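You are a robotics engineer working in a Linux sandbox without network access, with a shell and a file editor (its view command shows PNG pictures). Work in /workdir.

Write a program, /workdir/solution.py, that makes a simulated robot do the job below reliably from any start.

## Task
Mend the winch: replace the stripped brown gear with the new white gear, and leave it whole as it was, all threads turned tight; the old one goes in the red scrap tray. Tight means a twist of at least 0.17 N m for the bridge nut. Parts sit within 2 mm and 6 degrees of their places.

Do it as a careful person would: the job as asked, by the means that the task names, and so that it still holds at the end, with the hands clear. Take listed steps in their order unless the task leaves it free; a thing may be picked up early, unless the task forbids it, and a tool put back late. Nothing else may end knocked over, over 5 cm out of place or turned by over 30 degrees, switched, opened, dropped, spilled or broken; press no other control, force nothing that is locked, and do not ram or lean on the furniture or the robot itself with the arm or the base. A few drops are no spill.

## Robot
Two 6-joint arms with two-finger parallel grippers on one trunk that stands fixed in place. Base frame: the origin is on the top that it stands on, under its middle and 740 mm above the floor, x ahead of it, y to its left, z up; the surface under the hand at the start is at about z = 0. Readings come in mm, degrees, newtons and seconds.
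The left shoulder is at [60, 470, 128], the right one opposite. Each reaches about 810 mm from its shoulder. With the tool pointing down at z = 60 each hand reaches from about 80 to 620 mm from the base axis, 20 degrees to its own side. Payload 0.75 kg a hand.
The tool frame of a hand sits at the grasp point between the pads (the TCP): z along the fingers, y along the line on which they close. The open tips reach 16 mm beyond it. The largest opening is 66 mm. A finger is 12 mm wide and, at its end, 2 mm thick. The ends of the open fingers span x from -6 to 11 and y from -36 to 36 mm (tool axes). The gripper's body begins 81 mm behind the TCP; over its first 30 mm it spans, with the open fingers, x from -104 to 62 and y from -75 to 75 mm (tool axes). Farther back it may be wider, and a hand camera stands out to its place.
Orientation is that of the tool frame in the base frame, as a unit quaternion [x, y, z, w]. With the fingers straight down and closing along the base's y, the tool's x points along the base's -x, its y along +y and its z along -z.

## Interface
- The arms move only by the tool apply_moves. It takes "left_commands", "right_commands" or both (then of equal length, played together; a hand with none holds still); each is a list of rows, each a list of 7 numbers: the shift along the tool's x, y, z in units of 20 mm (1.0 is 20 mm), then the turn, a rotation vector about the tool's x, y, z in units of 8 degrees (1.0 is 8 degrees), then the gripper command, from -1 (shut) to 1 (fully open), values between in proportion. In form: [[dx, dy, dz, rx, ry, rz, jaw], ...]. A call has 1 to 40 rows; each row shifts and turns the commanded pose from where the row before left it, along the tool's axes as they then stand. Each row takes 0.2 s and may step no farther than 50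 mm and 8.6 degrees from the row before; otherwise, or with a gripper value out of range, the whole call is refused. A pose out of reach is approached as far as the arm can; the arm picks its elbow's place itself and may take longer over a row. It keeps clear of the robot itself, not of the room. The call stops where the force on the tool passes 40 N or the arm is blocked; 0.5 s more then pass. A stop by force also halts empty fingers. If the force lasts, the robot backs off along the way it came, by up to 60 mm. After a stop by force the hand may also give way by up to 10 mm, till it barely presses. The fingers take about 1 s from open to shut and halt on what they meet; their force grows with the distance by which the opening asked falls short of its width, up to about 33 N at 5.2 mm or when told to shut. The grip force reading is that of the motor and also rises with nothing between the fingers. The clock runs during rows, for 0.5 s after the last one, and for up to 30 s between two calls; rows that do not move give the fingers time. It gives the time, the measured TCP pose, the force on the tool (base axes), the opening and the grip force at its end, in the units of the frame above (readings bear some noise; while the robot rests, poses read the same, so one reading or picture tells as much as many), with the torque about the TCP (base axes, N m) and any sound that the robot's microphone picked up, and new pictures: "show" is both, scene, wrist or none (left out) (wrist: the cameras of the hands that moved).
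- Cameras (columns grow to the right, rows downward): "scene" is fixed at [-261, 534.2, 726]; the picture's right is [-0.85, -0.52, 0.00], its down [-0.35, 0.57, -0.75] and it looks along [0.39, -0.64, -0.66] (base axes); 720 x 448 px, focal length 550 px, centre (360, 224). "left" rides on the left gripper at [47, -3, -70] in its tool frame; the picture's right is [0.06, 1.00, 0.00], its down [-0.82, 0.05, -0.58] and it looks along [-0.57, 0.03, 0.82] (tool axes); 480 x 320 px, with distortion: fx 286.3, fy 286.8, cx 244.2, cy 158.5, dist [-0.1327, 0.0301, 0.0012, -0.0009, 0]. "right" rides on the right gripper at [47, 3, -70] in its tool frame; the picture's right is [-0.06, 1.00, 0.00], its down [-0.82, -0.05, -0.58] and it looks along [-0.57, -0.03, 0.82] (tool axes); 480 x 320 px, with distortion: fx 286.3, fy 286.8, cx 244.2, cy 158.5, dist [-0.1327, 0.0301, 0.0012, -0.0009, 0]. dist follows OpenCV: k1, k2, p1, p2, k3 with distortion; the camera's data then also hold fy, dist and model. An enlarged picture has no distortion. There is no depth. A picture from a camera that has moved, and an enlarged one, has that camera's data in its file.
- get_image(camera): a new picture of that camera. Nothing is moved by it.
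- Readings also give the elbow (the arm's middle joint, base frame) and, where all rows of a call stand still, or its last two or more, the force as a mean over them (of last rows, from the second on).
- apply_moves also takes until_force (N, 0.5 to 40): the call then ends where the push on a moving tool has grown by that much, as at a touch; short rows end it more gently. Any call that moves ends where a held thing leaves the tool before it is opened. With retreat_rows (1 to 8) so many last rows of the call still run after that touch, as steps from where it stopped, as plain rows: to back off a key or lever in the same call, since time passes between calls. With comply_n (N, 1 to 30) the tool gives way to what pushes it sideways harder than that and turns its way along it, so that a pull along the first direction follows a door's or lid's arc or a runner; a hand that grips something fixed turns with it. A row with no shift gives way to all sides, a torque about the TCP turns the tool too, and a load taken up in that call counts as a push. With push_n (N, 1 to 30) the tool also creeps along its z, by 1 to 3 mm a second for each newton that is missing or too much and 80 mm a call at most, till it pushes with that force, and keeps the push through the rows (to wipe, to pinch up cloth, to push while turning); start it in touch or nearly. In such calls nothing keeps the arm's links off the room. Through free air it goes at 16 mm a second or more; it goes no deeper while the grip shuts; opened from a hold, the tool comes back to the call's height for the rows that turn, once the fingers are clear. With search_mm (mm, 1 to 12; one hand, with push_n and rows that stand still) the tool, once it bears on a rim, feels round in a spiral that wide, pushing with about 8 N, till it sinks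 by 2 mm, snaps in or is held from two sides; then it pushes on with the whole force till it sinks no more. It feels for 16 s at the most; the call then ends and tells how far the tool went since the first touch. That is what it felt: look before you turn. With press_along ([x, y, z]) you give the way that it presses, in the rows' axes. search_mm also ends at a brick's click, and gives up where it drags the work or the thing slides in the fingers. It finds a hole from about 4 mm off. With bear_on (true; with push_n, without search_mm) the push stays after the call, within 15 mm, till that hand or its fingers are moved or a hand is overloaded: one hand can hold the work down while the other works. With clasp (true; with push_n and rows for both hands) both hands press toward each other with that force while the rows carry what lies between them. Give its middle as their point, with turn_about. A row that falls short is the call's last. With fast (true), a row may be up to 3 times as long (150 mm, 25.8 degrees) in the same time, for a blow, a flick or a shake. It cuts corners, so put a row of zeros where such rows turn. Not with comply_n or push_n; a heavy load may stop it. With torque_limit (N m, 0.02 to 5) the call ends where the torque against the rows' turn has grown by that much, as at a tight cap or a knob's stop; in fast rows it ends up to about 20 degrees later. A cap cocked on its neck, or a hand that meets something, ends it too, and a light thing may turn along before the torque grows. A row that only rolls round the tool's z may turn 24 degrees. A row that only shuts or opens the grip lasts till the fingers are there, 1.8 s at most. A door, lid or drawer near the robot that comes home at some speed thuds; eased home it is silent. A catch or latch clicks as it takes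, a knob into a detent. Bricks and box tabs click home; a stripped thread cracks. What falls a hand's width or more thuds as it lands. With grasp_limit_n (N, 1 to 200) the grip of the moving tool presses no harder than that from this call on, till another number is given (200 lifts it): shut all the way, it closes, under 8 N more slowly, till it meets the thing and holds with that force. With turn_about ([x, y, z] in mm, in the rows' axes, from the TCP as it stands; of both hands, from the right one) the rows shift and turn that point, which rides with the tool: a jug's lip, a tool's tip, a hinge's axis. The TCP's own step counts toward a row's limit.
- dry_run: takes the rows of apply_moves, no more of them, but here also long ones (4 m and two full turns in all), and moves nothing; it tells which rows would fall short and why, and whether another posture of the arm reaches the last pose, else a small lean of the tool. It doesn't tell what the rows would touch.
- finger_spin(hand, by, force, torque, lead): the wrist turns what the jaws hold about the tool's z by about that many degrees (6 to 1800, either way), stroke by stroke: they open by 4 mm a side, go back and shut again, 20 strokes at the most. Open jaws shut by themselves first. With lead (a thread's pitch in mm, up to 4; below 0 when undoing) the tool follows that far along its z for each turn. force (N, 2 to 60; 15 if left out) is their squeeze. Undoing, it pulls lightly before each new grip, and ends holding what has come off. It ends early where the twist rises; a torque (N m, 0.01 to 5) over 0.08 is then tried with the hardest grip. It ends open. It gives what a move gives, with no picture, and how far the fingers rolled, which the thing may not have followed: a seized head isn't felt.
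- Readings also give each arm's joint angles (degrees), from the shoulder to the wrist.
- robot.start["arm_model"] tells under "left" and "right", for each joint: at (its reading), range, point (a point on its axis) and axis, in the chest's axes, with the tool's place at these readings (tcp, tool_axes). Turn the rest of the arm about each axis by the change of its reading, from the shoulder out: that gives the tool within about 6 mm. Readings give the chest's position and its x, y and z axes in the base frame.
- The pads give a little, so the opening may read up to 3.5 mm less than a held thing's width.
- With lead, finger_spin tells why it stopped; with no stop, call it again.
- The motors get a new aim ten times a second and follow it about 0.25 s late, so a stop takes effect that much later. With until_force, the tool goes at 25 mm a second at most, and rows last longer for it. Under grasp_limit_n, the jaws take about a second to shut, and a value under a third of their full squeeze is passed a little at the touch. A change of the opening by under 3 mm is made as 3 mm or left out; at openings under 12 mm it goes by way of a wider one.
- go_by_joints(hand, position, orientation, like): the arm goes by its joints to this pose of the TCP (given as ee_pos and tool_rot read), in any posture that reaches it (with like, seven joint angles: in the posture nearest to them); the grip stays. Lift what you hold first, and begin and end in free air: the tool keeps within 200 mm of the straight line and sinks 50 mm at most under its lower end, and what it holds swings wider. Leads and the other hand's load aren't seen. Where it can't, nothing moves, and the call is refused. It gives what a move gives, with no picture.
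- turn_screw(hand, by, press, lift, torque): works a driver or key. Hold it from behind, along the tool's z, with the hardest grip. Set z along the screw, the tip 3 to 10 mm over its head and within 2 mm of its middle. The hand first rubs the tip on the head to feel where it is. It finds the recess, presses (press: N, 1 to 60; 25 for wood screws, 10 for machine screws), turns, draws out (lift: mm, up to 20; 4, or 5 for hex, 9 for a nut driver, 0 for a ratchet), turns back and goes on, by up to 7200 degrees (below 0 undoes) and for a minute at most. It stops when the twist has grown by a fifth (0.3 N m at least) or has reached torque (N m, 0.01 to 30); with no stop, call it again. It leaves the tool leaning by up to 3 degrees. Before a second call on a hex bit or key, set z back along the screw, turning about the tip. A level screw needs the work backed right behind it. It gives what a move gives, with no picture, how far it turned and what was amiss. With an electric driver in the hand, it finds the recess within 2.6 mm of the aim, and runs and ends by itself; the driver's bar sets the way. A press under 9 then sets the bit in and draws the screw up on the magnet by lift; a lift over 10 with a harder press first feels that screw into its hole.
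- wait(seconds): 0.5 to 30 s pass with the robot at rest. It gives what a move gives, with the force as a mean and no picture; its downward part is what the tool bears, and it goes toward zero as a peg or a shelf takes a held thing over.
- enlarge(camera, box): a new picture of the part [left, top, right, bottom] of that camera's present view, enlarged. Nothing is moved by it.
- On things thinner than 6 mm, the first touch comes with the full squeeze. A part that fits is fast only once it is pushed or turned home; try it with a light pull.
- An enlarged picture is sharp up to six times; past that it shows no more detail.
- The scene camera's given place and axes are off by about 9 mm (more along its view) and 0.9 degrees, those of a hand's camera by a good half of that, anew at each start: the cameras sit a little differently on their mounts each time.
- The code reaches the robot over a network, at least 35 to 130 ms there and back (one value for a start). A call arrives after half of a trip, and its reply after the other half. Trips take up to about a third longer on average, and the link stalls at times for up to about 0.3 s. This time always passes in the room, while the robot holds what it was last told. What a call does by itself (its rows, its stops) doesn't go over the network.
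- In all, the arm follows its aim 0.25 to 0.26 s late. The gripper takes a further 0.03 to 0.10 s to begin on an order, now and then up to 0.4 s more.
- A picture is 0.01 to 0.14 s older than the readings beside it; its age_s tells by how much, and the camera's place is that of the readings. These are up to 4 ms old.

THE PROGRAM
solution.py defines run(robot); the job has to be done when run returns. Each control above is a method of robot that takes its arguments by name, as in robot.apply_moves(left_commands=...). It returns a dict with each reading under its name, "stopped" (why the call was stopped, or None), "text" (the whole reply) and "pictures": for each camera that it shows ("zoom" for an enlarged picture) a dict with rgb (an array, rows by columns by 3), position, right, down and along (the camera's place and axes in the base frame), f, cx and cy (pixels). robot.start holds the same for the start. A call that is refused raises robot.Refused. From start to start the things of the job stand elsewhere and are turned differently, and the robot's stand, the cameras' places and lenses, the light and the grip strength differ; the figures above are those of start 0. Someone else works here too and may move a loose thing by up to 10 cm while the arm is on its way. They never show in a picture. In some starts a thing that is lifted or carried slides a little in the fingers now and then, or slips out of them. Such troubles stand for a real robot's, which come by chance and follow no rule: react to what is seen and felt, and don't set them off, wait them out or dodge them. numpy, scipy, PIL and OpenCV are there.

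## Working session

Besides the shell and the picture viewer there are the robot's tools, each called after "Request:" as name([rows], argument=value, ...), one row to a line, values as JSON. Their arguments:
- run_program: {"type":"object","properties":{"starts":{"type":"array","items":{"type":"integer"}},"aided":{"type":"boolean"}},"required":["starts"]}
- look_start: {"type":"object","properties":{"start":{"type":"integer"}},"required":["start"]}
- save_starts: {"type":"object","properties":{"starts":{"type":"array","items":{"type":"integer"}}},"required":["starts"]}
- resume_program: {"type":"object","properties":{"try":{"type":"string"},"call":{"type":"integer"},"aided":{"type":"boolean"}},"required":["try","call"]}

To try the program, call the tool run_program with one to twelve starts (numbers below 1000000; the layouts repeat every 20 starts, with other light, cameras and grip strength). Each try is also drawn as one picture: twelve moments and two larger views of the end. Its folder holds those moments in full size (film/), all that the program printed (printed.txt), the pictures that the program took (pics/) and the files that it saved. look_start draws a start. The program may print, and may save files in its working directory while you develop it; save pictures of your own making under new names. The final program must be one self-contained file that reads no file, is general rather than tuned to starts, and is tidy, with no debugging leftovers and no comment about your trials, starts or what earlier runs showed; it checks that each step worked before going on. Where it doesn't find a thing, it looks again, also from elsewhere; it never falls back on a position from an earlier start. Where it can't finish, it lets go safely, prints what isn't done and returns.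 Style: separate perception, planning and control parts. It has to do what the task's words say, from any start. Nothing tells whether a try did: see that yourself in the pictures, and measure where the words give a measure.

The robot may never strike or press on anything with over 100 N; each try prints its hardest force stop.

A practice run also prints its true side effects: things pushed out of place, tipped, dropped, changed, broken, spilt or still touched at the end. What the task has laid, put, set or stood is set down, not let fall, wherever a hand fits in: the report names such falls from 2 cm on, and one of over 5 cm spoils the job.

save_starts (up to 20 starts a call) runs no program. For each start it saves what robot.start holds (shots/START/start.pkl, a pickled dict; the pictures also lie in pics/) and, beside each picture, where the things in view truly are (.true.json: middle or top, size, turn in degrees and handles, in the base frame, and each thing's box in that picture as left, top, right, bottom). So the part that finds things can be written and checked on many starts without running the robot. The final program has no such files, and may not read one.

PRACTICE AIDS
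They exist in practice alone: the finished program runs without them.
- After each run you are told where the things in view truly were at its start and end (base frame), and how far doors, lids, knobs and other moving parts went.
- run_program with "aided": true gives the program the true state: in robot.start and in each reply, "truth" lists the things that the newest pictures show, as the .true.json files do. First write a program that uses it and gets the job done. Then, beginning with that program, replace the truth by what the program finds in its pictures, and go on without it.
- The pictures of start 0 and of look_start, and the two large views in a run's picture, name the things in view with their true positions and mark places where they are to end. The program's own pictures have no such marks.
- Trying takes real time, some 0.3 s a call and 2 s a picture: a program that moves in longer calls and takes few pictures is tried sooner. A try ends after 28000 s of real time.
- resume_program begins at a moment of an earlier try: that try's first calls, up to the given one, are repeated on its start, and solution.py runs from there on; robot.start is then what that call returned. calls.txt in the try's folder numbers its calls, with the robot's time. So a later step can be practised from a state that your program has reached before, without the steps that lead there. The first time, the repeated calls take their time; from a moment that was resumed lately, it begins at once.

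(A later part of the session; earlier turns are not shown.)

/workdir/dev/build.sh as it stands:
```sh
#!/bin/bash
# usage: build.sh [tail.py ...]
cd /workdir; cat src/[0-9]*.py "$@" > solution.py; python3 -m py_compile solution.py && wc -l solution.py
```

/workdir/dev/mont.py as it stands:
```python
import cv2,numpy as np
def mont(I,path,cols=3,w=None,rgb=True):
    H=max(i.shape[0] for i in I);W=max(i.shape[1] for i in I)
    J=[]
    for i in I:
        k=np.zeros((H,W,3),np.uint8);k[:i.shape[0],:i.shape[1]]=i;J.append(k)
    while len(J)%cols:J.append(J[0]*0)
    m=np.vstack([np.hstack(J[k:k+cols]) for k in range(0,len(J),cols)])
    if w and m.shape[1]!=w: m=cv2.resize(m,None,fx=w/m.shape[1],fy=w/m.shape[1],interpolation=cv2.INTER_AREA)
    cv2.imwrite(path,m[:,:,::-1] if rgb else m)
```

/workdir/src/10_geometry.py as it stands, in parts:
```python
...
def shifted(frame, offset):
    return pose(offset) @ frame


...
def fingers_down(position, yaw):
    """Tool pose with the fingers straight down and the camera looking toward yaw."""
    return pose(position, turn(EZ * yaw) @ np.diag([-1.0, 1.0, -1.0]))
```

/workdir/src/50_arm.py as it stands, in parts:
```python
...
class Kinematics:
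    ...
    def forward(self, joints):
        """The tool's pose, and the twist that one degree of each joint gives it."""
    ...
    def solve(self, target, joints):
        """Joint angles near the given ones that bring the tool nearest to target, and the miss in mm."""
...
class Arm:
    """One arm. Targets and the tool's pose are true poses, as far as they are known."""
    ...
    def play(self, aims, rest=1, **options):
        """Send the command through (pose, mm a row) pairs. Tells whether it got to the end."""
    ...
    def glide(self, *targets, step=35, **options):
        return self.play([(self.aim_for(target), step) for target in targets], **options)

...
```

```bash
cd /workdir; sed -n '/== grab bridge/,/== grab red/p' runs/011_start19/log.txt | cut -c1-330; ls runs/011_start19/pics | grep png | tr '\n' ' '
```

```text
== grab bridge
  [331] r tool [236.7  -3.1 164.6] tilt [-0.8 -0.3] yaw 89.4 lag [ 1.7 -3.1 -5.4 -0.8 -0.3 -0.6] F [ -4.9 -14.1  -3.6] M [ 0.14  0.02 -0.12] w 51.5 0.1 
  [333] r tool [234.    0.5 103.2] tilt [-0.2 -0.3] yaw 89.8 lag [-1.   0.5 -0.8 -0.2 -0.3 -0.2] F [-1.9 -3.   1. ] M [ 0.11  0.05 -0.12] w 51.5 0.1 
    fit#27 sight_winch n=298 sup=0.92 [-0.6  0.5  0.8 -0.2 -0.   0. ] sd [0.07 0.16 0.17 0.11 0.07 0.06]
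   miss [0.4 0.  1.6 0.1 0.2 0.2]
  [335] r tool [235.9   0.6  89.2] tilt [-0.1 -0.2] yaw 89.8 lag [ 0.2  1.1 -1.1 -0.2 -0.3 -0.1] F [0.7 3.5 2.8] M [-0.06  0.06 -0.1 ] w 51.5 0.0 
    fit#28 sight_winch n=289 sup=0.90 [-0.  -0.   0.1  0.  -0.  -0. ] sd [0.05 0.14 0.14 0.1  0.07 0.05]
  [336] r tool [235.3   0.   87.8] tilt [-0.3 -0.1] yaw 89.9 lag [-0.4  0.5 -2.4 -0.4 -0.1 -0. ] F [0.7 6.  6.4] M [-0.25  0.1  -0.13] w 29.3 32.9 
    fit#29 sight_winch n=207 sup=0.86 [ 0.4  0.3  0.1  0.1  0.5 -0. ] sd [0.05 0.15 0.15 0.11 0.08 0.05]
  [339] r tool [234.4  -2.  109.9] tilt [-1.9  0.1] yaw 90.1 lag [ -0.9  -1.4 -16.2  -1.9   0.3   0.1] F [-1.9 -2.1 -7.2] M [ 0.14  0.03 -0.09] w 29.3 32.8 
    fit#30 sight_held n=119 sup=1.00 [ 0.  -0.  -0.1  0.1  1.9  0.1] sd [0.21 0.08 0.23 0.64 0.14 0.06]
    fit#30 sight_winch n=61 sup=0.97 [ 0.1  0.1 -0.3  0.1  0.1  0. ] sd [0.48 1.07 0.28 0.34 0.29 0.15]
in hand [-0.3 -0.1 15.7] [ 126.5 -126.3   -1.5]
== park bridge
  [342] r tool [251.5 -65.5 158.5] tilt [-1.3  0.5] yaw 90.1 lag [-64.1 265.1 114.3  -1.8   0.3   0. ] F [ -4.4 -10.5  -3.1] M [ 0.09 -0.06 -0.01] w 0.0 24.3 stopped in row 5 (right hand): the held thing left the tool; the commanded pose is now the measured one stopped in row 5 (right hand): the held thing left the tool; the com
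  [346] r tool [253.3 -62.4 130.2] tilt [-0.3 -0. ] yaw 89.9 lag [ 1.8  3.1  6.7  1.  -0.5 -0.1] F [0.8 0.9 2.4] M [-0.1   0.04  0.01] w 0.0 24.5 
  [347] r tool [253.2 -62.5 130. ] tilt [-0.5 -0. ] yaw 89.9 lag [ 1.7  3.   6.5  0.8 -0.5 -0.1] F [0.2 1.1 3.3] M [-0.1   0.03  0.02] w 0.0 24.9 
  [349] r tool [252.8 -62.3 129.5] tilt [-0.4  0.2] yaw 89.9 lag [ 1.3  3.2  6.   0.9 -0.2 -0.1] F [ 0.  -0.4  4.2] M [-0.13  0.    0.01] w 50.3 0.0 
  [351] r tool [251.9 -64.1 164.5] tilt [-2.2  0.9] yaw 89.9 lag [ 0.4  1.3 -9.  -0.9  0.4 -0.2] F [ 0.2  0.7 -5.5] M [0.1  0.03 0.1 ] w 50.3 0.0 
  [353] r tool [ 312.7 -325.7  166.2] tilt [0.7 0.4] yaw 89.8 lag [-2.3  4.2 -3.8  0.7  0.4 -0.2] F [6.7 5.  1.2] M [-0.08  0.07 -0.1 ] w 50.3 0.0 
  [356] r tool [ 235.  -102.   171.2] tilt [ 0.3 -0. ] yaw 80.2 lag [-0.  -2.   1.2  0.3 -0.   0.2] F [ -4.1 -10.   -3.1] M [ 0.07 -0.04  0.1 ] w 50.3 0.1 
    fit#31 sight_winch n=648 sup=0.42 [ 2.3  0.1 -0.  -0.   0.5 -0.1] sd [0.51 0.44 0.48 0.16 0.21 0.07]
  [359] r tool [216.7 -41.1 153.3] tilt [-0.  -0.4] yaw -0.0 lag [ 1.8 -1.1  3.3  0.  -0.4 -0. ] F [ -3.3 -10.5  -2. ] M [0.09 0.03 0.08] w 50.3 0.0 
    fit#32 sight_winch n=533 sup=0.45 [ 0.5 -0.9 -0.3 -0.1 -0.4  0. ] sd [0.35 0.33 0.29 0.14 0.19 0.09]
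  [361] r tool [ 233.5 -245.4  188.3] tilt [ 0.6 -0. ] yaw 44.8 lag [-1.5  4.6 -1.7  0.6  0.  -0.2] F [4.6 6.6 2.8] M [ 0.04 -0.11 -0.07] w 50.3 0.0 
== grab red gear
000_left.png 000_right.png 000_scene.png 004_right.png 006_right.png 008_right.png 009_right.png 010_right.png 012_right.png 013_right.png 014_right.png 016_zoom.png 021_right.png 022_right.png 023_zoom.png 028_right.png 029_right.png 030_right.png 032_right.png 033_right.png 034_right.png 036_right.png 099_right.png 101_right.png 103_zoom.png 104_right.png 109_right.png 110_right.png 111_zoom.png 114_left.png 117_left.png 118_left.png 119_left.png 120_left.png 171_left.png 173_left.png 174_zoom.png 175_left.png 179_left.png 180_left.png 182_zoom.png 185_right.png 186_zoom.png 187_right.png 188_zoom.png 190_zoom.png 192_right.png 194_right.png 195_right.png 196_right.png 197_zoom.png 201_right.png 202_right.png 203_zoom.png 206_right.png 207_zoom.png 208_right.png 209_zoom.png 211_zoom.png 213_right.png 214_right.png 215_right.png 217_right.png 218_right.png 219_right.png 220_zoom.png 224_right.png 225_right.png 227_zoom.png 229_right.png 230_zoom.png 231_right.png 232_zoom.png 234_zoom.png 236_right.png 237_right.png 238_right.png 239_right.png 241_zoom.png 245_right.png 246_right.png 247_zoom.png 251_left.png 253_left.png 254_left.png 255_left.png 256_left.png 257_left.png 258_left.png 259_left.png 260_zoom.png 265_left.png 266_left.png 267_zoom.png 270_right.png 271_zoom.png 272_right.png 273_zoom.png 275_zoom.png 276_right.png 277_zoom.png 278_right.png 279_zoom.png 280_right.png 281_zoom.png 
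```

View /workdir/runs/011_start19/film.png

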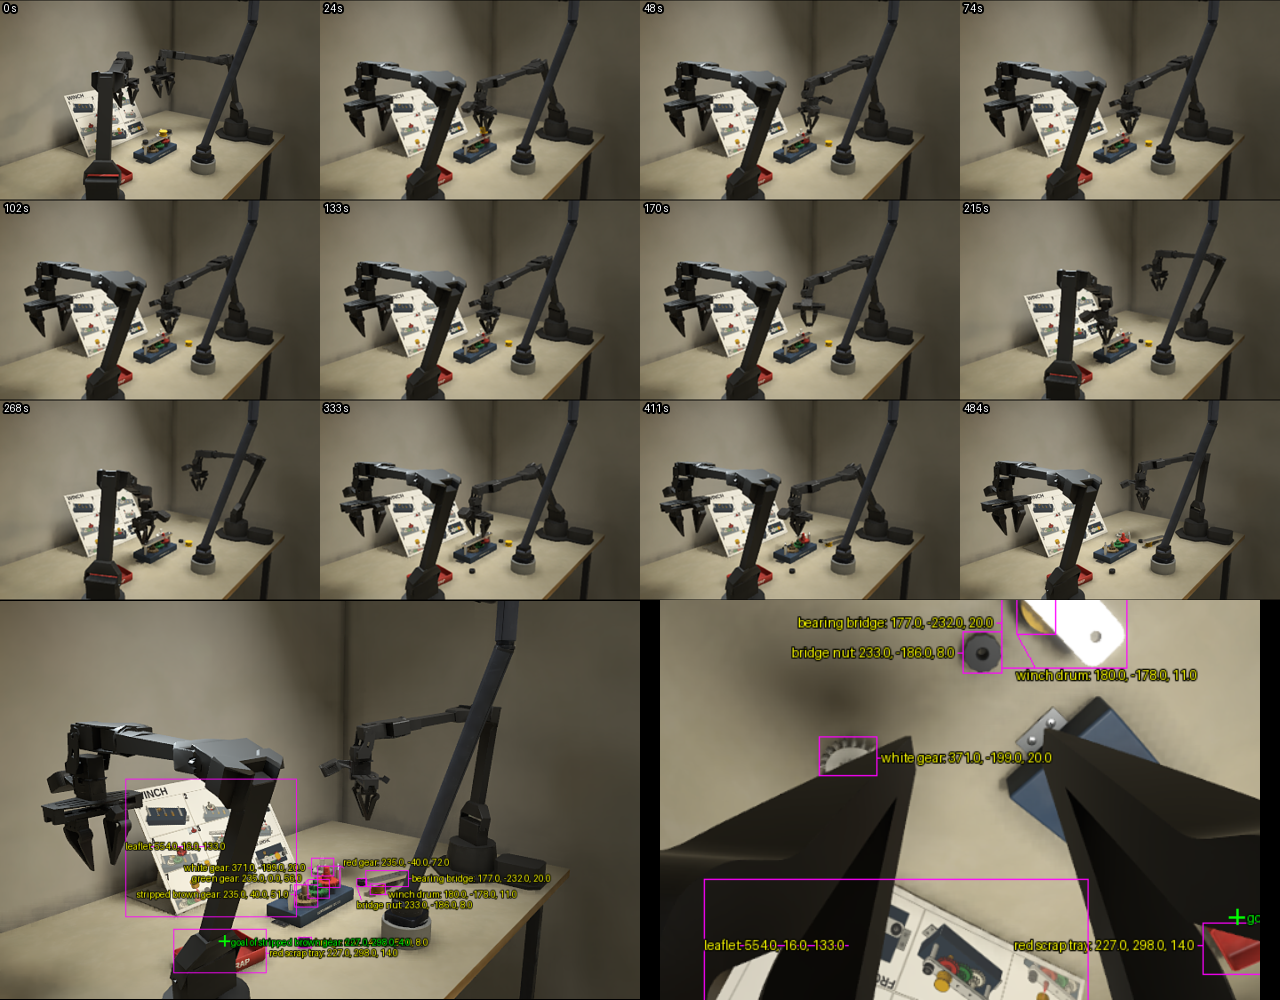

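```bash
cd /workdir; cat > dev/show.py <<'E'
import sys,glob;sys.path.insert(0,'/workdir/dev')
from mont import *
run=glob.glob(f'/workdir/runs/{sys.argv[1]}*')[0]
I=[]
for n in sys.argv[2:]:
    f=sorted(glob.glob(f'{run}/pics/{int(n):03d}_*.png'))[-1]
    im=cv2.imread(f)
    if im.shape[1]!=480: im=cv2.resize(im,(480,int(im.shape[0]*480/im.shape[1])),interpolation=cv2.INTER_AREA)
    cv2.putText(im,n,(4,16),0,.55,(255,0,255),2);I.append(im)
mont(I,'/workdir/pics/m.png',3,rgb=False)
E
python3 dev/show.py 011 188 196 201 203 207 209
```

```text
(no output)
```

View /workdir/pics/m.png

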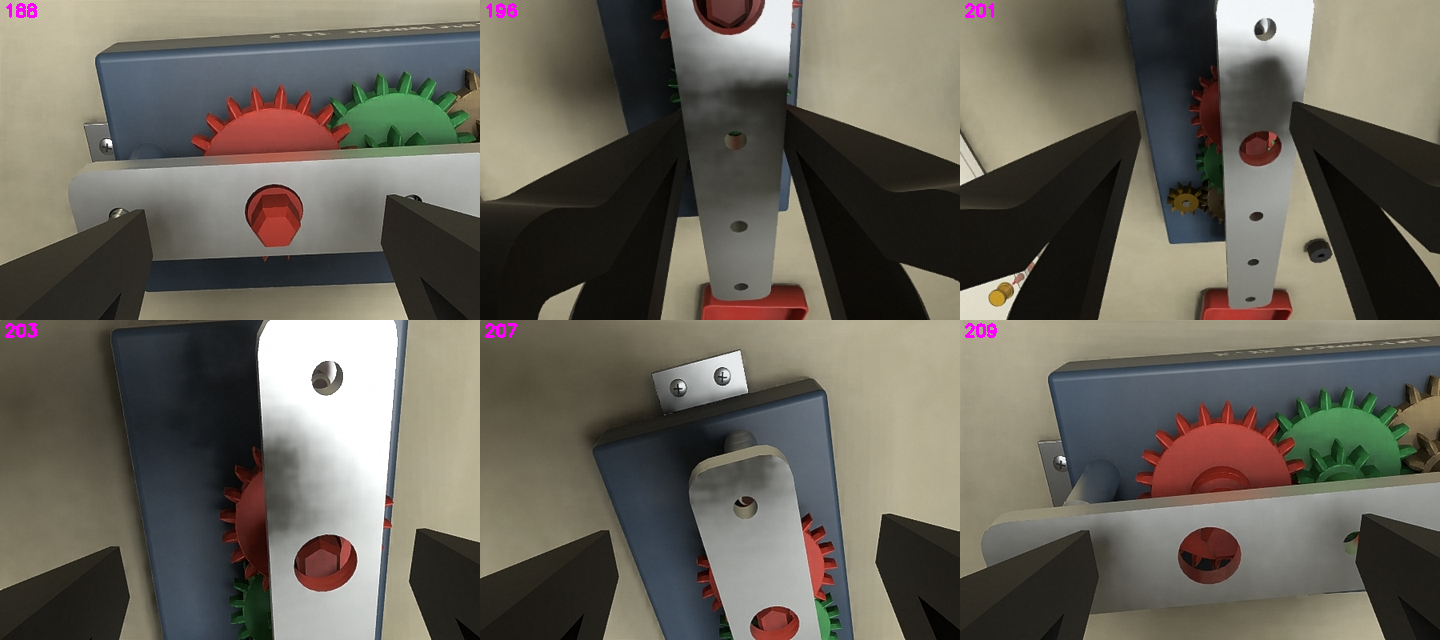

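Request:
run_program(starts=[39,59], aided=true)

```text
start 39: the program ran to its end; ended at 464 s after 236 calls; force stops 0; side effects: none; picture: runs/012_start39/film.png
truly, at the start (base frame, mm): white gear middle [371.0, -199.0, 20.0], turned 101.0 degrees; green gear middle [235.0, 0.0, 56.0], turned -90.0 degrees; red gear middle [235.0, -40.0, 72.0], turned -90.0 degrees; bearing bridge middle [235.0, 0.0, 76.0], turned -90.0 degrees; winch drum middle [235.0, -40.0, 92.0], turned -90.0 degrees; bridge nut middle [235.0, 86.0, 87.0], turned -90.0 degrees; bridge nut middle [235.0, -86.0, 87.0], turned -90.0 degrees; stripped brown gear middle [235.0, 40.0, 51.0], turned -90.0 degrees; red scrap tray middle [227.0, 298.0, 14.0], turned -99.0 degrees; leaflet middle [554.0, 16.0, 133.0], turned -89.0 degrees
truly, at the end (base frame, mm): white gear middle [371.0, -199.0, 20.0], turned 101.0 degrees; green gear middle [246.0, -268.0, 15.0], turned -90.0 degrees; red gear middle [178.0, -271.0, 21.0], turned -95.0 degrees; bearing bridge middle [315.0, -328.0, 4.0], turned -90.0 degrees; winch drum middle [170.0, -181.0, 11.0], turned -89.0 degrees; bridge nut middle [151.0, 147.0, 8.0], turned 24.0 degrees; bridge nut middle [226.0, -189.0, 8.0], turned 45.0 degrees; stripped brown gear middle [232.0, 297.0, 24.0], turned -83.0 degrees; scrap tray top [227.0, 298.0, 4.0], turned -99.0 degrees; red scrap tray middle [227.0, 298.0, 14.0], turned -99.0 degrees; leaflet middle [554.0, 16.0, 133.0], turned -89.0 degrees

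start 59: the program ran to its end; ended at 424 s after 226 calls; force stops 3, the hardest at 49 N; side effects: none; picture: runs/012_start59/film.png
truly, at the start (base frame, mm): white gear middle [371.0, -199.0, 20.0], turned 101.0 degrees; green gear middle [235.0, 0.0, 56.0], turned -90.0 degrees; red gear middle [235.0, -40.0, 72.0], turned -90.0 degrees; bearing bridge middle [235.0, 0.0, 76.0], turned -90.0 degrees; winch drum middle [235.0, -40.0, 92.0], turned -90.0 degrees; bridge nut middle [235.0, 86.0, 87.0], turned -90.0 degrees; bridge nut middle [235.0, -86.0, 87.0], turned -90.0 degrees; stripped brown gear middle [235.0, 40.0, 51.0], turned -90.0 degrees; scrap tray top [227.0, 298.0, 4.0], turned -99.0 degrees; leaflet middle [554.0, 16.0, 133.0], turned -89.0 degrees; red scrap tray middle [227.0, 298.0, 14.0], turned -99.0 degrees
truly, at the end (base frame, mm): white gear middle [371.0, -199.0, 20.0], turned 101.0 degrees; green gear middle [235.0, 0.0, 56.0], turned -90.0 degrees; red gear middle [235.0, -40.0, 72.0], turned -92.0 degrees; bearing bridge middle [235.0, 0.0, 76.0], turned -90.0 degrees; winch drum middle [179.0, -180.0, 11.0], turned -89.0 degrees; bridge nut middle [235.0, 86.0, 91.0], turned 167.0 degrees; bridge nut middle [212.0, -199.0, 13.0], turned 113.0 degrees; stripped brown gear middle [235.0, 40.0, 51.0], turned -90.0 degrees; scrap tray top [227.0, 298.0, 4.0], turned -99.0 degrees; red scrap tray middle [227.0, 298.0, 14.0], turned -99.0 degrees; leaflet middle [554.0, 16.0, 133.0], turned -89.0 degrees
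```

```bash
cd /workdir; for r in runs/012*; do echo $r; grep -E "==|rise [1-9]|in hand|left the|sup=0\.[0-5]" $r/log.txt | cut -c1-150; done
```

```text
runs/012_start39
== grab drum
in hand [ 0.4  0.6 26.2] [-114.6  137.5   -3.3]
== park drum
== grab far nut
   stroke 9 rise 3.750516670903309
    fit#16 sight_held n=49 sup=0.39 [-4.3  0.1 -2.1  0.1  2.   0. ] sd [0.77 0.24 1.04 0.64 1.34 0.7 ]
== park far nut
== grab near nut
   stroke 9 rise 4.731147297464574
    fit#23 sight_held n=61 sup=0.33 [-0.6 -0.2  0.5 -0.2  1.6 -0. ] sd [0.46 0.2  0.86 0.65 1.08 0.7 ]
== park near nut
== grab bridge
in hand [ 1.2 -0.  19.3] [ 125.1 -124.1   -4.6]
== park bridge
== grab red gear
in hand [-2.3 -0.2 32.5] [-127.3  126.9   -0.4]
== park red gear
== grab green gear
in hand [-4.  -0.2 40.8] [-125.9  124.5   -4.6]
== park green gear
== grab brown gear
in hand [-3.  -0.1 39.9] [125.9 125.1   4.4]
== park brown gear
runs/012_start59
== grab drum
in hand [-1.1  0.  28. ] [-115.   136.9   -2.8]
== park drum
== grab far nut
   stroke 7 rise 1.300194416346116
   stroke 8 rise 1.4978670221296682
   stroke 9 rise 5.475083974982823
    fit#17 sight_held n=53 sup=0.26 [ 2.9 -0.2  0.2  0.  -3.  -0. ] sd [0.27 0.2  0.59 0.66 1.25 0.7 ]
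== park far nut
== grab near nut
  [215] l tool [254.9  98.1  98.1] tilt [ 1.3 -0.8] yaw -122.3 lag [17.8  7.6 -1.6  1.3 -3.7 47.9] F [ 3.2 -5.   1.3] M [0.09 0.16 0.02] w 0.0 23.5 st
   stroke 7 rise 4.969767909089711
    fit#26 sight_held n=85 sup=0.09 [ 1.6 -0.3 -0.4 -0.2 -0.6 -0.3] sd [0.77 0.28 1.38 0.68 2.27 0.65]
== park near nut
== grab bridge
in hand [-0.5 -0.2 16.6] [ 122.6 -122.1   -9.7]
== park bridge
  [296] r tool [236.8  -9.9 145.1] tilt [-1.9  0.5] yaw 90.6 lag [-80.1 318.8 103.   -2.6   0.3   1.1] F [ -5.6 -12.7  -3.4] M [-0.02 -0.1   0.12] w 0
    fit#34 sight_winch n=640 sup=0.46 [ 1.4  0.8  0.6 -0.   0.4  0. ] sd [0.4  0.33 0.46 0.15 0.17 0.07]
    fit#35 sight_winch n=429 sup=0.41 [ 1.8 -1.5 -1.1  0.5  0.4  0.1] sd [0.29 0.34 0.31 0.15 0.15 0.1 ]
== grab red gear
    fit#36 sight_winch n=494 sup=0.33 [ 1.7  0.4  0.2  0.   0.9 -0.2] sd [0.29 0.28 0.28 0.15 0.17 0.09]
    fit#37 sight_winch n=501 sup=0.32 [ 1.3 -0.1 -0.6 -0.2  1.  -0.1] sd [0.28 0.3  0.28 0.14 0.17 0.08]
    fit#38 sight_winch n=407 sup=0.26 [ 0.4 -0.8  1.   0.1  0.8 -0.1] sd [0.17 0.22 0.38 0.13 0.19 0.1 ]
    fit#39 sight_winch n=337 sup=0.24 [ 0.  -0.6  0.2  0.2  0.4 -0.3] sd [0.18 0.24 0.22 0.13 0.17 0.08]
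    fit#40 sight_held n=37 sup=0.16 [ 1.6 -0.  -0.9 -0.   0.2  0. ] sd [0.29 0.18 1.31 0.69 2.26 0.7 ]
    fit#40 sight_winch n=295 sup=0.19 [-1.9  0.7  3.  -0.9 -0.1 -0.7] sd [0.54 0.87 0.79 0.23 0.26 0.25]
in hand [ 0.2  0.  28.6] [-127.4  126.9    0.3]
== park red gear
    fit#41 sight_winch n=655 sup=0.39 [ 0.8  1.   0.6 -0.4  0.4 -0.2] sd [0.34 0.53 0.56 0.19 0.15 0.07]
    fit#42 sight_winch n=360 sup=0.38 [ 1.7 -1.3 -0.9  0.5  0.4 -0. ] sd [0.43 0.49 0.37 0.19 0.2  0.13]
== grab green gear
    fit#43 sight_winch n=397 sup=0.29 [ 1.1  0.4  0.1 -0.1  0.7 -0. ] sd [0.18 0.21 0.24 0.17 0.15 0.12]
    fit#44 sight_winch n=407 sup=0.28 [ 0.5  0.1  0.2 -0.   0.4 -0. ] sd [0.18 0.19 0.23 0.15 0.14 0.12]
    fit#45 sight_winch n=410 sup=0.27 [-0.2 -1.9 -0.4  0.6 -0.1 -0.3] sd [0.19 0.19 0.23 0.15 0.16 0.11]
    fit#46 sight_winch n=386 sup=0.24 [ 0.8 -0.8  0.6  0.4  0.8 -0.3] sd [0.18 0.16 0.2  0.13 0.15 0.11]
    fit#47 sight_winch n=366 sup=0.20 [-0.6 -0.9 -0.2  0.3 -0.5 -0.3] sd [0.16 0.17 0.21 0.14 0.15 0.11]
    fit#48 sight_held n=118 sup=0.14 [ 1.8  0.4  1.9 -0.3 -0.3 -0.1] sd [0.24 0.18 0.49 0.55 0.67 0.7 ]
    fit#48 sight_winch n=246 sup=0.17 [-0.   0.6  0.4 -0.2  0.1 -0.2] sd [0.7  1.15 0.77 0.41 0.35 0.33]
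in hand [-1.3  0.5 37.8] [-127.3  127.3   -0.5]
== park green gear
== grab brown gear
    fit#49 sight_winch n=504 sup=0.24 [ 1.8 -1.   0.1  0.5 -0.1 -0.1] sd [0.28 0.2  0.22 0.14 0.19 0.09]
    fit#50 sight_winch n=506 sup=0.24 [ 1.7 -1.1  0.4  0.5  0.1 -0.1] sd [0.32 0.2  0.23 0.14 0.21 0.09]
    fit#51 sight_winch n=506 sup=0.25 [ 1.7 -1.3  0.3  0.5  0.1 -0.2] sd [0.3  0.18 0.22 0.13 0.2  0.09]
    fit#52 sight_winch n=505 sup=0.24 [ 1.7 -1.   0.3  0.4  0.1 -0.1] sd [0.31 0.18 0.22 0.12 0.21 0.09]
    fit#53 sight_winch n=504 sup=0.27 [ 2.1 -1.2  0.4  0.5  0.3 -0.2] sd [0.26 0.18 0.22 0.13 0.18 0.09]
    fit#54 sight_winch n=503 sup=0.25 [ 2.1 -1.3  0.4  0.5  0.3 -0.1] sd [0.32 0.18 0.22 0.13 0.22 0.09]
    fit#55 sight_winch n=286 sup=0.38 [ 3.2 -0.9  0.9  0.1  1.3 -0. ] sd [0.32 0.32 0.22 0.27 0.23 0.12]
    fit#56 sight_held n=140 sup=0.18 [ 3.3 -0.1  1.4 -0.3  1.8  0. ] sd [0.35 0.26 0.61 0.33 0.5  0.7 ]
in hand [ 2.4  1.1 69.8] [-126.7 -126.4    0.5]
== park brown gear
    fit#57 sight_winch n=547 sup=0.37 [-0.4  1.6  0.8 -0.2 -0.1 -0.1] sd [0.37 0.61 0.62 0.2  0.16 0.07]
    fit#58 sight_winch n=295 sup=0.36 [ 1.6 -0.3 -0.5  0.2  0.4 -0.1] sd [0.57 0.81 0.55 0.29 0.26 0.17]
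    fit#59 sight_winch n=176 sup=0.20 [ 0.8 -3.2 -0.1  0.   0.   0.3] sd [0.75 0.51 0.76 0.36 0.42 0.33]
    fit#60 sight_winch n=290 sup=0.19 [ 1.1 -0.1  0.1  0.2  0.3 -0.4] sd [0.25 0.42 0.55 0.27 0.27 0.15]
    fit#61 sight_winch n=318 sup=0.14 [ 0.2 -1.7  0.9  0.3  0.   0.1] sd [0.29 0.78 0.45 0.36 0.26 0.16]
```

```bash
cd /workdir; sed -n '/== grab near/,/== park near/p' runs/012_start59/log.txt | cut -c1-190 | head -42; sed -n '/== park far/,/== grab near/p' runs/012_start59/log.txt | cut -c1-190 | head -8; ls runs/012_start39/pics | grep zoom.png | tr '\n' ' '
```

```text
== grab near nut
  [173] l tool [235.5  86.6 169.3] tilt [ 0.2 -0.2] yaw -169.3 lag [ 0.5  0.6 -0.7  0.2 -0.3  0.6] F [-4.4  9.2 -2.2] M [-0.02  0.05  0.11] w 46.9 0.0 
  [175] l tool [233.7  81.4 121.9] tilt [-0.5 -0.2] yaw -169.8 lag [-1.3 -4.6  2.9 -0.5 -0.2  0.2] F [-0.8 -1.7  3.8] M [0.05 0.13 0.13] w 46.9 0.1 
    fit#19 sight_winch n=308 sup=0.80 [-3.5  1.3 -0.4 -0.6 -0.3  0.1] sd [0.19 0.12 0.28 0.14 0.17 0.08]
   miss [-2.1  5.8 -3.1  0.  -0.1 -0.1]
  [177] l tool [234.5  86.2 116.5] tilt [0.2 0.1] yaw -170.1 lag [-1.8 -4.4  0.4 -0.3 -0.1  0.1] F [ 1.9 -4.9  2.4] M [0.1  0.12 0.12] w 46.9 0.1 
    fit#20 sight_winch n=279 sup=0.76 [-1.  -0.  -0.9 -0.4 -0.9  0.2] sd [0.2  0.1  0.28 0.13 0.19 0.09]
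   miss [-0.1 -0.2  2.1 -0.4 -0.5  0.3]
  [178] l tool [236.   86.4 119.3] tilt [-0.  -0.1] yaw -169.9 lag [-0.8 -4.   0.7 -0.3 -0.2  0.2] F [ 1.4 -4.1  3.4] M [0.05 0.1  0.09] w 46.9 0.0 
    fit#21 sight_winch n=291 sup=0.76 [-0.2  0.3 -0.5 -0.2 -0.3  0.1] sd [0.2  0.11 0.28 0.13 0.19 0.09]
   miss [-1.  -0.1 -0.6 -0.1 -0.  -0. ]
  [180] l tool [234.2  86.2 119.6] tilt [-0.1 -0.1] yaw -170.0 lag [-1.6 -3.8  1.3 -0.4 -0.3  0.2] F [ 1.8 -3.9  2.7] M [0.08 0.15 0.11] w 46.9 0.2 
    fit#22 sight_winch n=289 sup=0.78 [ 0.1  0.1 -0.4 -0.2 -0.1 -0. ] sd [0.19 0.1  0.27 0.13 0.18 0.08]
   miss [ 1.  -0.2 -0.8 -0.1  0.  -0.1]
  [182] l tool [234.7  86.2 120.1] tilt [ 0.1 -0.1] yaw -170.2 lag [-1.9 -3.7  2.4 -0.3 -0.4  0. ] F [-1.5  0.6  3.3] M [0.11 0.02 0.12] w 46.9 0.0 
    fit#23 sight_winch n=290 sup=0.79 [-0.3  0.   0.1 -0.1 -0.2  0.1] sd [0.19 0.1  0.27 0.12 0.18 0.08]
   miss [ 0.1 -0.2 -0.9 -0.1 -0.   0.2]
  [184] l tool [235.8  85.6 100.6] tilt [-0.2 -0.1] yaw -170.2 lag [-1.  -4.2  3.  -0.6 -0.5  0.1] F [-0.5 -1.4  4. ] M [0.12 0.09 0.05] w 46.9 0.1 
    fit#24 sight_winch n=269 sup=0.79 [-0.5 -0.1 -0.1  0.  -0.3  0. ] sd [0.14 0.06 0.21 0.11 0.16 0.09]
  [186] l tool [236.1  86.1  99.9] tilt [-0.2 -0. ] yaw -170.2 lag [-1.1 -3.8  2.2 -0.6 -0.5  0.1] F [-1.3  0.1  3. ] M [ 0.29 -0.19  0.11] w 23.4 33.3 
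    fit#25 sight_winch n=224 sup=0.75 [-0.5 -0.5 -0.2  0.1 -0.6  0.1] sd [0.16 0.12 0.24 0.13 0.17 0.1 ]
  [189] l tool [235.7  86.5 100.2] tilt [-0.2 -0.1] yaw 68.9 lag [  -0.9   -3.8    2.6   -2.1    4.2 -120.7] F [-1.3  0.   5.5] M [ 0.09 -0.13 -0.13] w 23.4 32.9 
  [191] l tool [236.   86.3 100.1] tilt [-0.5 -0.1] yaw 68.9 lag [-0.6 -4.   1.8 -0.7 -0.5 -0.8] F [ 1.5 -3.9  1.1] M [ 0.09  0.09 -0.01] w 34.3 0.2 
  [194] l tool [237.5  87.2  97.9] tilt [0.1 0.6] yaw -170.2 lag [ -0.   -3.1  -0.4   2.   -4.8 120.1] F [-1.9  2.4  0.8] M [-0.13 -0.08  0.12] w 34.3 0.0 
  [195] l tool [237.9  86.8  97.7] tilt [0.1 0.5] yaw -170.2 lag [ 0.4 -3.5 -0.6 -0.3 -0.3  0.2] F [-1.5  2.2 -0.4] M [-0.08  0.01  0.07] w 23.1 33.1 
  [198] l tool [235.6  85.7  98.2] tilt [-0.2  0.1] yaw 69.2 lag [  -1.1   -4.6   -0.1   -2.2    4.4 -120.5] F [-1.8  1.6  2.5] M [ 0.02  0.07 -0.15] w 23.1 32.9 
  [200] l tool [235.7  85.8  98.1] tilt [-0.2  0.1] yaw 69.2 lag [-1.  -4.5 -0.9 -0.4 -0.3 -0.6] F [-2.2  1.2  0.9] M [-0.14  0.02 -0.04] w 34.3 0.0 
  [203] l tool [237.4  86.8  97.8] tilt [0.2 0.4] yaw -170.0 lag [ -0.1  -3.5  -1.2   1.9  -5.1 120.3] F [-1.2 -1.1  1.8] M [-0.14  0.    0.14] w 34.3 0.1 
  [204] l tool [237.5  86.7  97.8] tilt [0.1 0.4] yaw -170.6 lag [-0.  -3.6 -1.2 -0.3 -0.4 -0.2] F [ 0.5 -4.4  3.5] M [ 0.27 -0.06  0.1 ] w 23.1 33.2 
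  [208] l tool [235.5  85.7  98.4] tilt [-0.1 -0. ] yaw 69.2 lag [  -1.1   -4.6   -0.6   -2.1    4.4 -120.5] F [-1.7  1.8  0.5] M [-0.06 -0.13 -0.15] w 23.1 33.1 
  [209] l tool [235.5  86.3  98.5] tilt [-0.1  0.1] yaw 69.2 lag [-1.1 -4.  -1.2 -0.3 -0.4 -0.6] F [-1.5  2.1  0. ] M [-0.14  0.01 -0.07] w 34.3 0.0 
  [212] l tool [249.7  92.8  97.9] tilt [ 0.4 -0.4] yaw -168.6 lag [ 12.3   2.4  -1.8   1.2  -5.8 121.7] F [ 3.2  3.2 -0.8] M [-0.05 -0.01  0.24] w 34.3 0.8 
  [213] l tool [253.9  90.4  98.3] tilt [-0.2 -1.2] yaw -168.4 lag [16.5 -0.  -1.5 -0.6 -2.   1.9] F [ 6.8 -0.8  0.2] M [-0.22 -0.15  0.11] w 9.2 33.2 
  [215] l tool [254.9  98.1  98.1] tilt [ 1.3 -0.8] yaw -122.3 lag [17.8  7.6 -1.6  1.3 -3.7 47.9] F [ 3.2 -5.   1.3] M [0.09 0.16 0.02] w 0.0 23.5 stopped in row 3 (left hand): the held thi
  [216] l tool [255.3  97.8  98. ] tilt [ 1.1 -0.9] yaw -122.3 lag [ 0.4 -0.3 -0.8 -0.2 -0.1 -0. ] F [ 1.3 -3.7  1.6] M [ 0.12  0.1  -0.03] w 34.0 0.0 
  [218] l tool [270.7 101.5 101. ] tilt [ 0.7 -2.3] yaw 126.0 lag [  16.     3.3    2.2    1.5    5.  -111.5] F [ 9.1 -4.3  2.7] M [-0.26  0.12  0.26] w 33.3 0.1  left hand out of reach, app
  [220] l tool [256.4  96.6  99.6] tilt [ 1.  -1.5] yaw 123.9 lag [  1.6  -1.5   0.8  -1.5  -7.4 126. ] F [ 3.2 -4.3  1. ] M [-0.1  -0.15  0.11] w 0.0 23.6 
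  [223] l tool [257.4 100.8  99.1] tilt [ 1.5 -1.4] yaw 3.6 lag [   1.6    4.2   -0.4    2.     7.2 -120.2] F [1.7 1.5 1.9] M [-0.17  0.02 -0.09] w 0.0 23.7 
  [224] l tool [255.8  98.5  98.8] tilt [ 1.  -1.2] yaw 3.7 lag [ 0.   1.9 -1.4  0.2  0.5 -0.3] F [ 2.6 -3.   0.7] M [ 0.13  0.   -0.13] w 34.0 0.0 
  [228] l tool [269.7 101.3 103.1] tilt [ 0.8 -2.5] yaw 125.4 lag [ 13.4   4.6   2.8  -3.1  -6.9 121.2] F [ 8.  -1.1  1.7] M [-0.27  0.06  0.22] w 33.0 0.0 
  [229] l tool [255.9  97.8 100.9] tilt [ 1.1 -1.4] yaw 123.8 lag [-0.4  1.2  0.6  0.2  0.  -0.2] F [1.2 0.5 1.7] M [-0.12 -0.08 -0.03] w 0.0 25.5 
  [232] l tool [257.2 101.1  99.7] tilt [ 1.6 -1.5] yaw 3.4 lag [   1.4    4.5   -0.5    2.2    7.3 -120.3] F [0.5 3.8 2. ] M [-0.11 -0.12 -0.21] w 0.0 25.8 
== park far nut
  [154] r tool [ 235.5 -190.1   42.1] tilt [0.2 0.1] yaw 0.1 lag [ 0.5 -0.1 -2.9  0.2  0.1  0.1] F [0.4 0.8 3.7] M [-0.08  0.02  0.01] w 23.1 32.6 
  [157] r tool [ 236.4 -188.6   16.1] tilt [0.1 0.2] yaw -0.3 lag [ 1.5  1.4  6.1  0.1  0.2 -0.3] F [2.2 4.6 2.1] M [-0.15  0.14  0.03] w 23.1 33.4 stopped in row 16 (right hand): the force 
  [158] r tool [ 235.6 -189.6   16. ] tilt [-0.1  0.4] yaw -0.3 lag [-0.8 -1.  -0.1 -0.2  0.2  0. ] F [2.6 3.7 0.3] M [ 0.04 -0.08  0.  ] w 23.1 32.6 
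  [160] r tool [ 235.8 -193.2   16.7] tilt [-0.9  0.4] yaw -0.2 lag [-0.6 -4.6  0.6 -1.   0.2  0.1] F [-0.3 -2.9  4.8] M [-0.13  0.08  0.14] w 44.2 0.1 
  [162] r tool [ 233.6 -194.8   61.2] tilt [-1.   0.9] yaw -0.3 lag [-2.8 -6.2 -4.8 -1.2  0.7  0. ] F [-0.3 -0.1 -5.4] M [ 0.09 -0.02  0.02] w 45.2 0.1 
  [164] r tool [ 233.  -194.1  163.2] tilt [-1.2  0.7] yaw 0.1 lag [-2.  -4.2 -6.8 -1.2  0.6  0.1] F [ 1.5 -2.1 -5.7] M [0.11 0.03 0.09] w 45.2 0.0 
  [166] r tool [ 298.  -470.   237.1] tilt [0.3 0.6] yaw 0.2 lag [-2.  -0.1 -2.9  0.3  0.6  0.2] F [-6.2  1.2 -5.2] M [-0.01 -0.14 -0.07] w 45.2 0.1 
013_zoom.png 021_zoom.png 092_zoom.png 101_zoom.png 165_zoom.png 173_zoom.png 177_zoom.png 179_zoom.png 182_zoom.png 193_zoom.png 199_zoom.png 202_zoom.png 205_zoom.png 207_zoom.png 217_zoom.png 223_zoom.png 226_zoom.png 228_zoom.png 231_zoom.png 238_zoom.png 245_zoom.png 255_zoom.png 261_zoom.png 265_zoom.png 267_zoom.png 270_zoom.png 272_zoom.png 274_zoom.png 276_zoom.png 
```

```bash
cd /workdir; python3 dev/show.py 012_start39 205 217 228 238 245 267 272 274 276
cat > dev/t_fric.py <<'E'
def run(robot):
    out=[]
    arms=[Arm(robot,s) for s in('left','right')]
    for a,sg in zip(arms,(1,-1)): a.glide(fingers_down([300,sg*470,240],0))
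    for a,sg,P in((arms[1],-1,[235,-140,190]),(arms[1],-1,[250,-400,100]),(arms[0],1,[235,180,190])):
        a.glide(fingers_down([P[0],P[1],240],40*-sg),fingers_down(P,40*-sg))
        K=a.kinematics;q0=K.solve(a.aim,a.joints)[0]
        def go(q,tag,step=30):
            a.play([(K.forward(q)[0],step)],rest=0)
            out.append((tag,a.side,q.copy(),K.solve(a.reading,a.joints)[0],a.joints.copy(),a.force,a.moment,a.reply['time_s']))
        for j in range(6):
            for d in [0.4,.8,1.2,1.6,2,1.7,1.4,1.1,.8,.5,.2,-.1,-.4,-.7,-1,-1.3,-1,-.7,-.4,-.1,.2,.5,.8,0]:
                go(q0+d*np.eye(6)[j],('j',j,tuple(P)))
        base=a.aim
        for st in (2,5,20):
            for z in (20,40,20,0,-20,0):
                go(K.solve(shifted(base,[0,0,z]),q0)[0],('z',st,tuple(P)),st)
        a.glide(fingers_down([P[0],P[1],240],40*-sg),fingers_down([300,sg*470,240],0))
    pickle.dump(out,open('fric.pkl','wb'))
E
dev/build.sh dev/hooks.py dev/t_fric.py
```

```text
801 solution.py
```

View /workdir/pics/m.png

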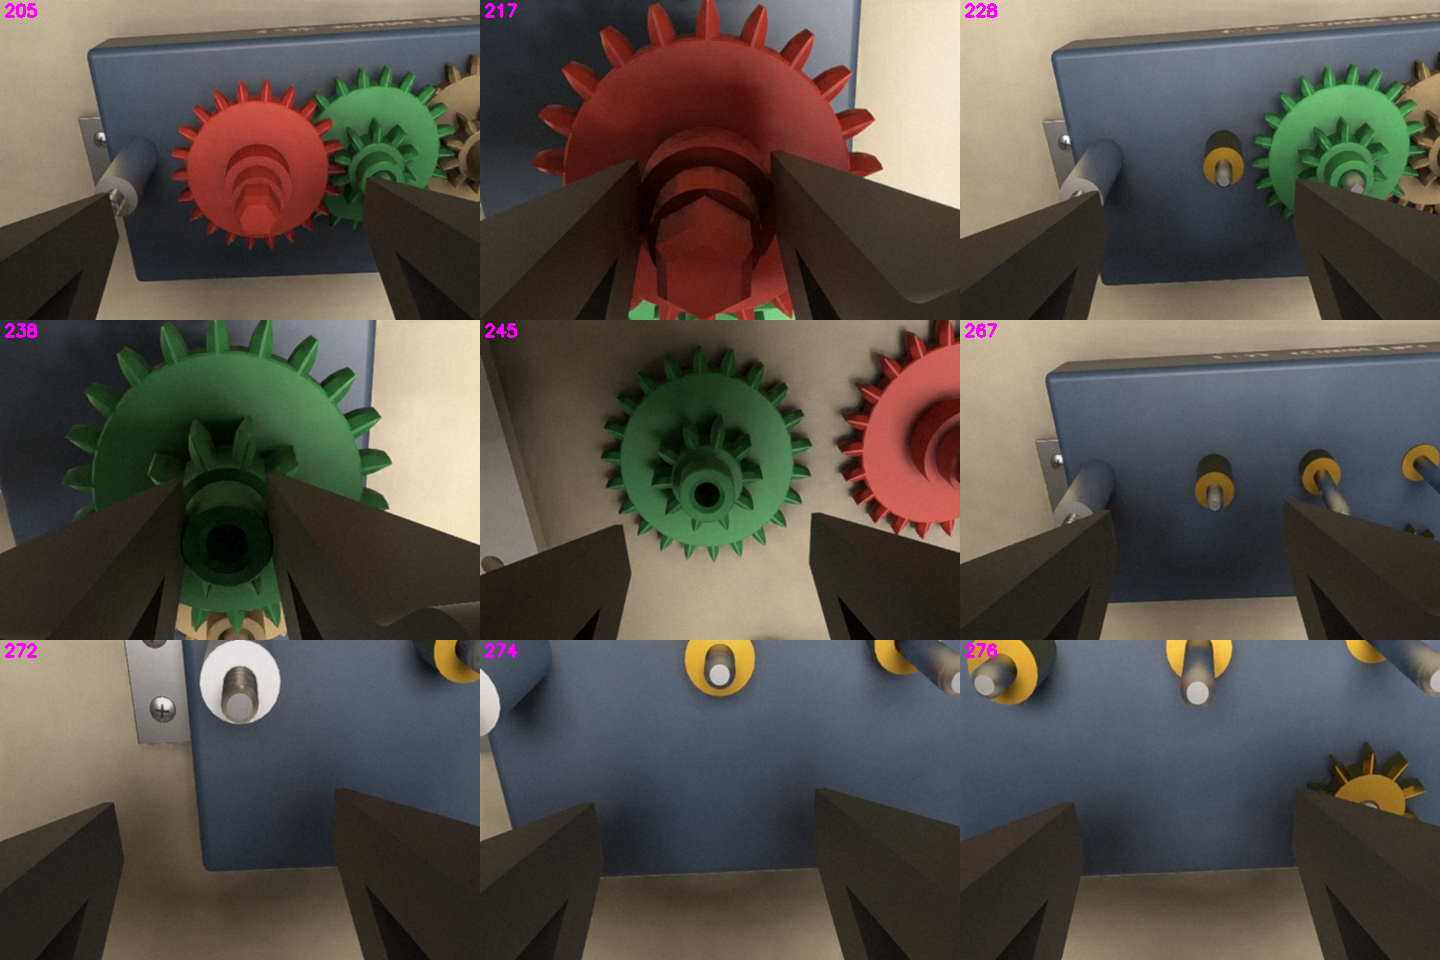

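Request:
run_program(starts=[19,59])

```text
start 19: the program ran to its end; ended at 491 s after 494 calls; force stops 0; side effects: none; picture: runs/013_start19/film.png
truly, at the start (base frame, mm): white gear middle [371.0, -199.0, 20.0], turned 101.0 degrees; green gear middle [235.0, 0.0, 56.0], turned -90.0 degrees; red gear middle [235.0, -40.0, 72.0], turned -90.0 degrees; bearing bridge middle [235.0, 0.0, 76.0], turned -90.0 degrees; winch drum middle [235.0, -40.0, 92.0], turned -90.0 degrees; bridge nut middle [235.0, 86.0, 87.0], turned -90.0 degrees; bridge nut middle [235.0, -86.0, 87.0], turned -90.0 degrees; stripped brown gear middle [235.0, 40.0, 51.0], turned -90.0 degrees; leaflet middle [554.0, 16.0, 133.0], turned -89.0 degrees; red scrap tray middle [227.0, 298.0, 14.0], turned -99.0 degrees
truly, at the end (base frame, mm): white gear middle [371.0, -199.0, 20.0], turned 101.0 degrees; green gear middle [235.0, 0.0, 56.0], turned -90.0 degrees; red gear middle [235.0, -40.0, 72.0], turned -90.0 degrees; bearing bridge middle [235.0, 0.0, 76.0], turned -90.0 degrees; winch drum middle [235.0, -40.0, 92.0], turned -90.0 degrees; bridge nut middle [235.0, 86.0, 87.0], turned -90.0 degrees; bridge nut middle [235.0, -86.0, 87.0], turned -90.0 degrees; stripped brown gear middle [235.0, 40.0, 51.0], turned -90.0 degrees; red scrap tray middle [227.0, 298.0, 14.0], turned -99.0 degrees

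start 59: the program ran to its end; ended at 445 s after 494 calls; force stops 0; side effects: none; picture: runs/013_start59/film.png
truly, at the start (base frame, mm): white gear middle [371.0, -199.0, 20.0], turned 101.0 degrees; green gear middle [235.0, 0.0, 56.0], turned -90.0 degrees; red gear middle [235.0, -40.0, 72.0], turned -90.0 degrees; bearing bridge middle [235.0, 0.0, 76.0], turned -90.0 degrees; winch drum middle [235.0, -40.0, 92.0], turned -90.0 degrees; bridge nut middle [235.0, 86.0, 87.0], turned -90.0 degrees; bridge nut middle [235.0, -86.0, 87.0], turned -90.0 degrees; stripped brown gear middle [235.0, 40.0, 51.0], turned -90.0 degrees; scrap tray top [227.0, 298.0, 4.0], turned -99.0 degrees; leaflet middle [554.0, 16.0, 133.0], turned -89.0 degrees; red scrap tray middle [227.0, 298.0, 14.0], turned -99.0 degrees
truly, at the end (base frame, mm): white gear middle [371.0, -199.0, 20.0], turned 101.0 degrees; green gear middle [235.0, 0.0, 56.0], turned -90.0 degrees; red gear middle [235.0, -40.0, 72.0], turned -90.0 degrees; bearing bridge middle [235.0, 0.0, 76.0], turned -90.0 degrees; winch drum middle [235.0, -40.0, 92.0], turned -90.0 degrees; bridge nut middle [235.0, 86.0, 87.0], turned -90.0 degrees; bridge nut middle [235.0, -86.0, 87.0], turned -90.0 degrees; stripped brown gear middle [235.0, 40.0, 51.0], turned -90.0 degrees; scrap tray top [227.0, 298.0, 4.0], turned -99.0 degrees; red scrap tray middle [227.0, 298.0, 14.0], turned -99.0 degrees
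```

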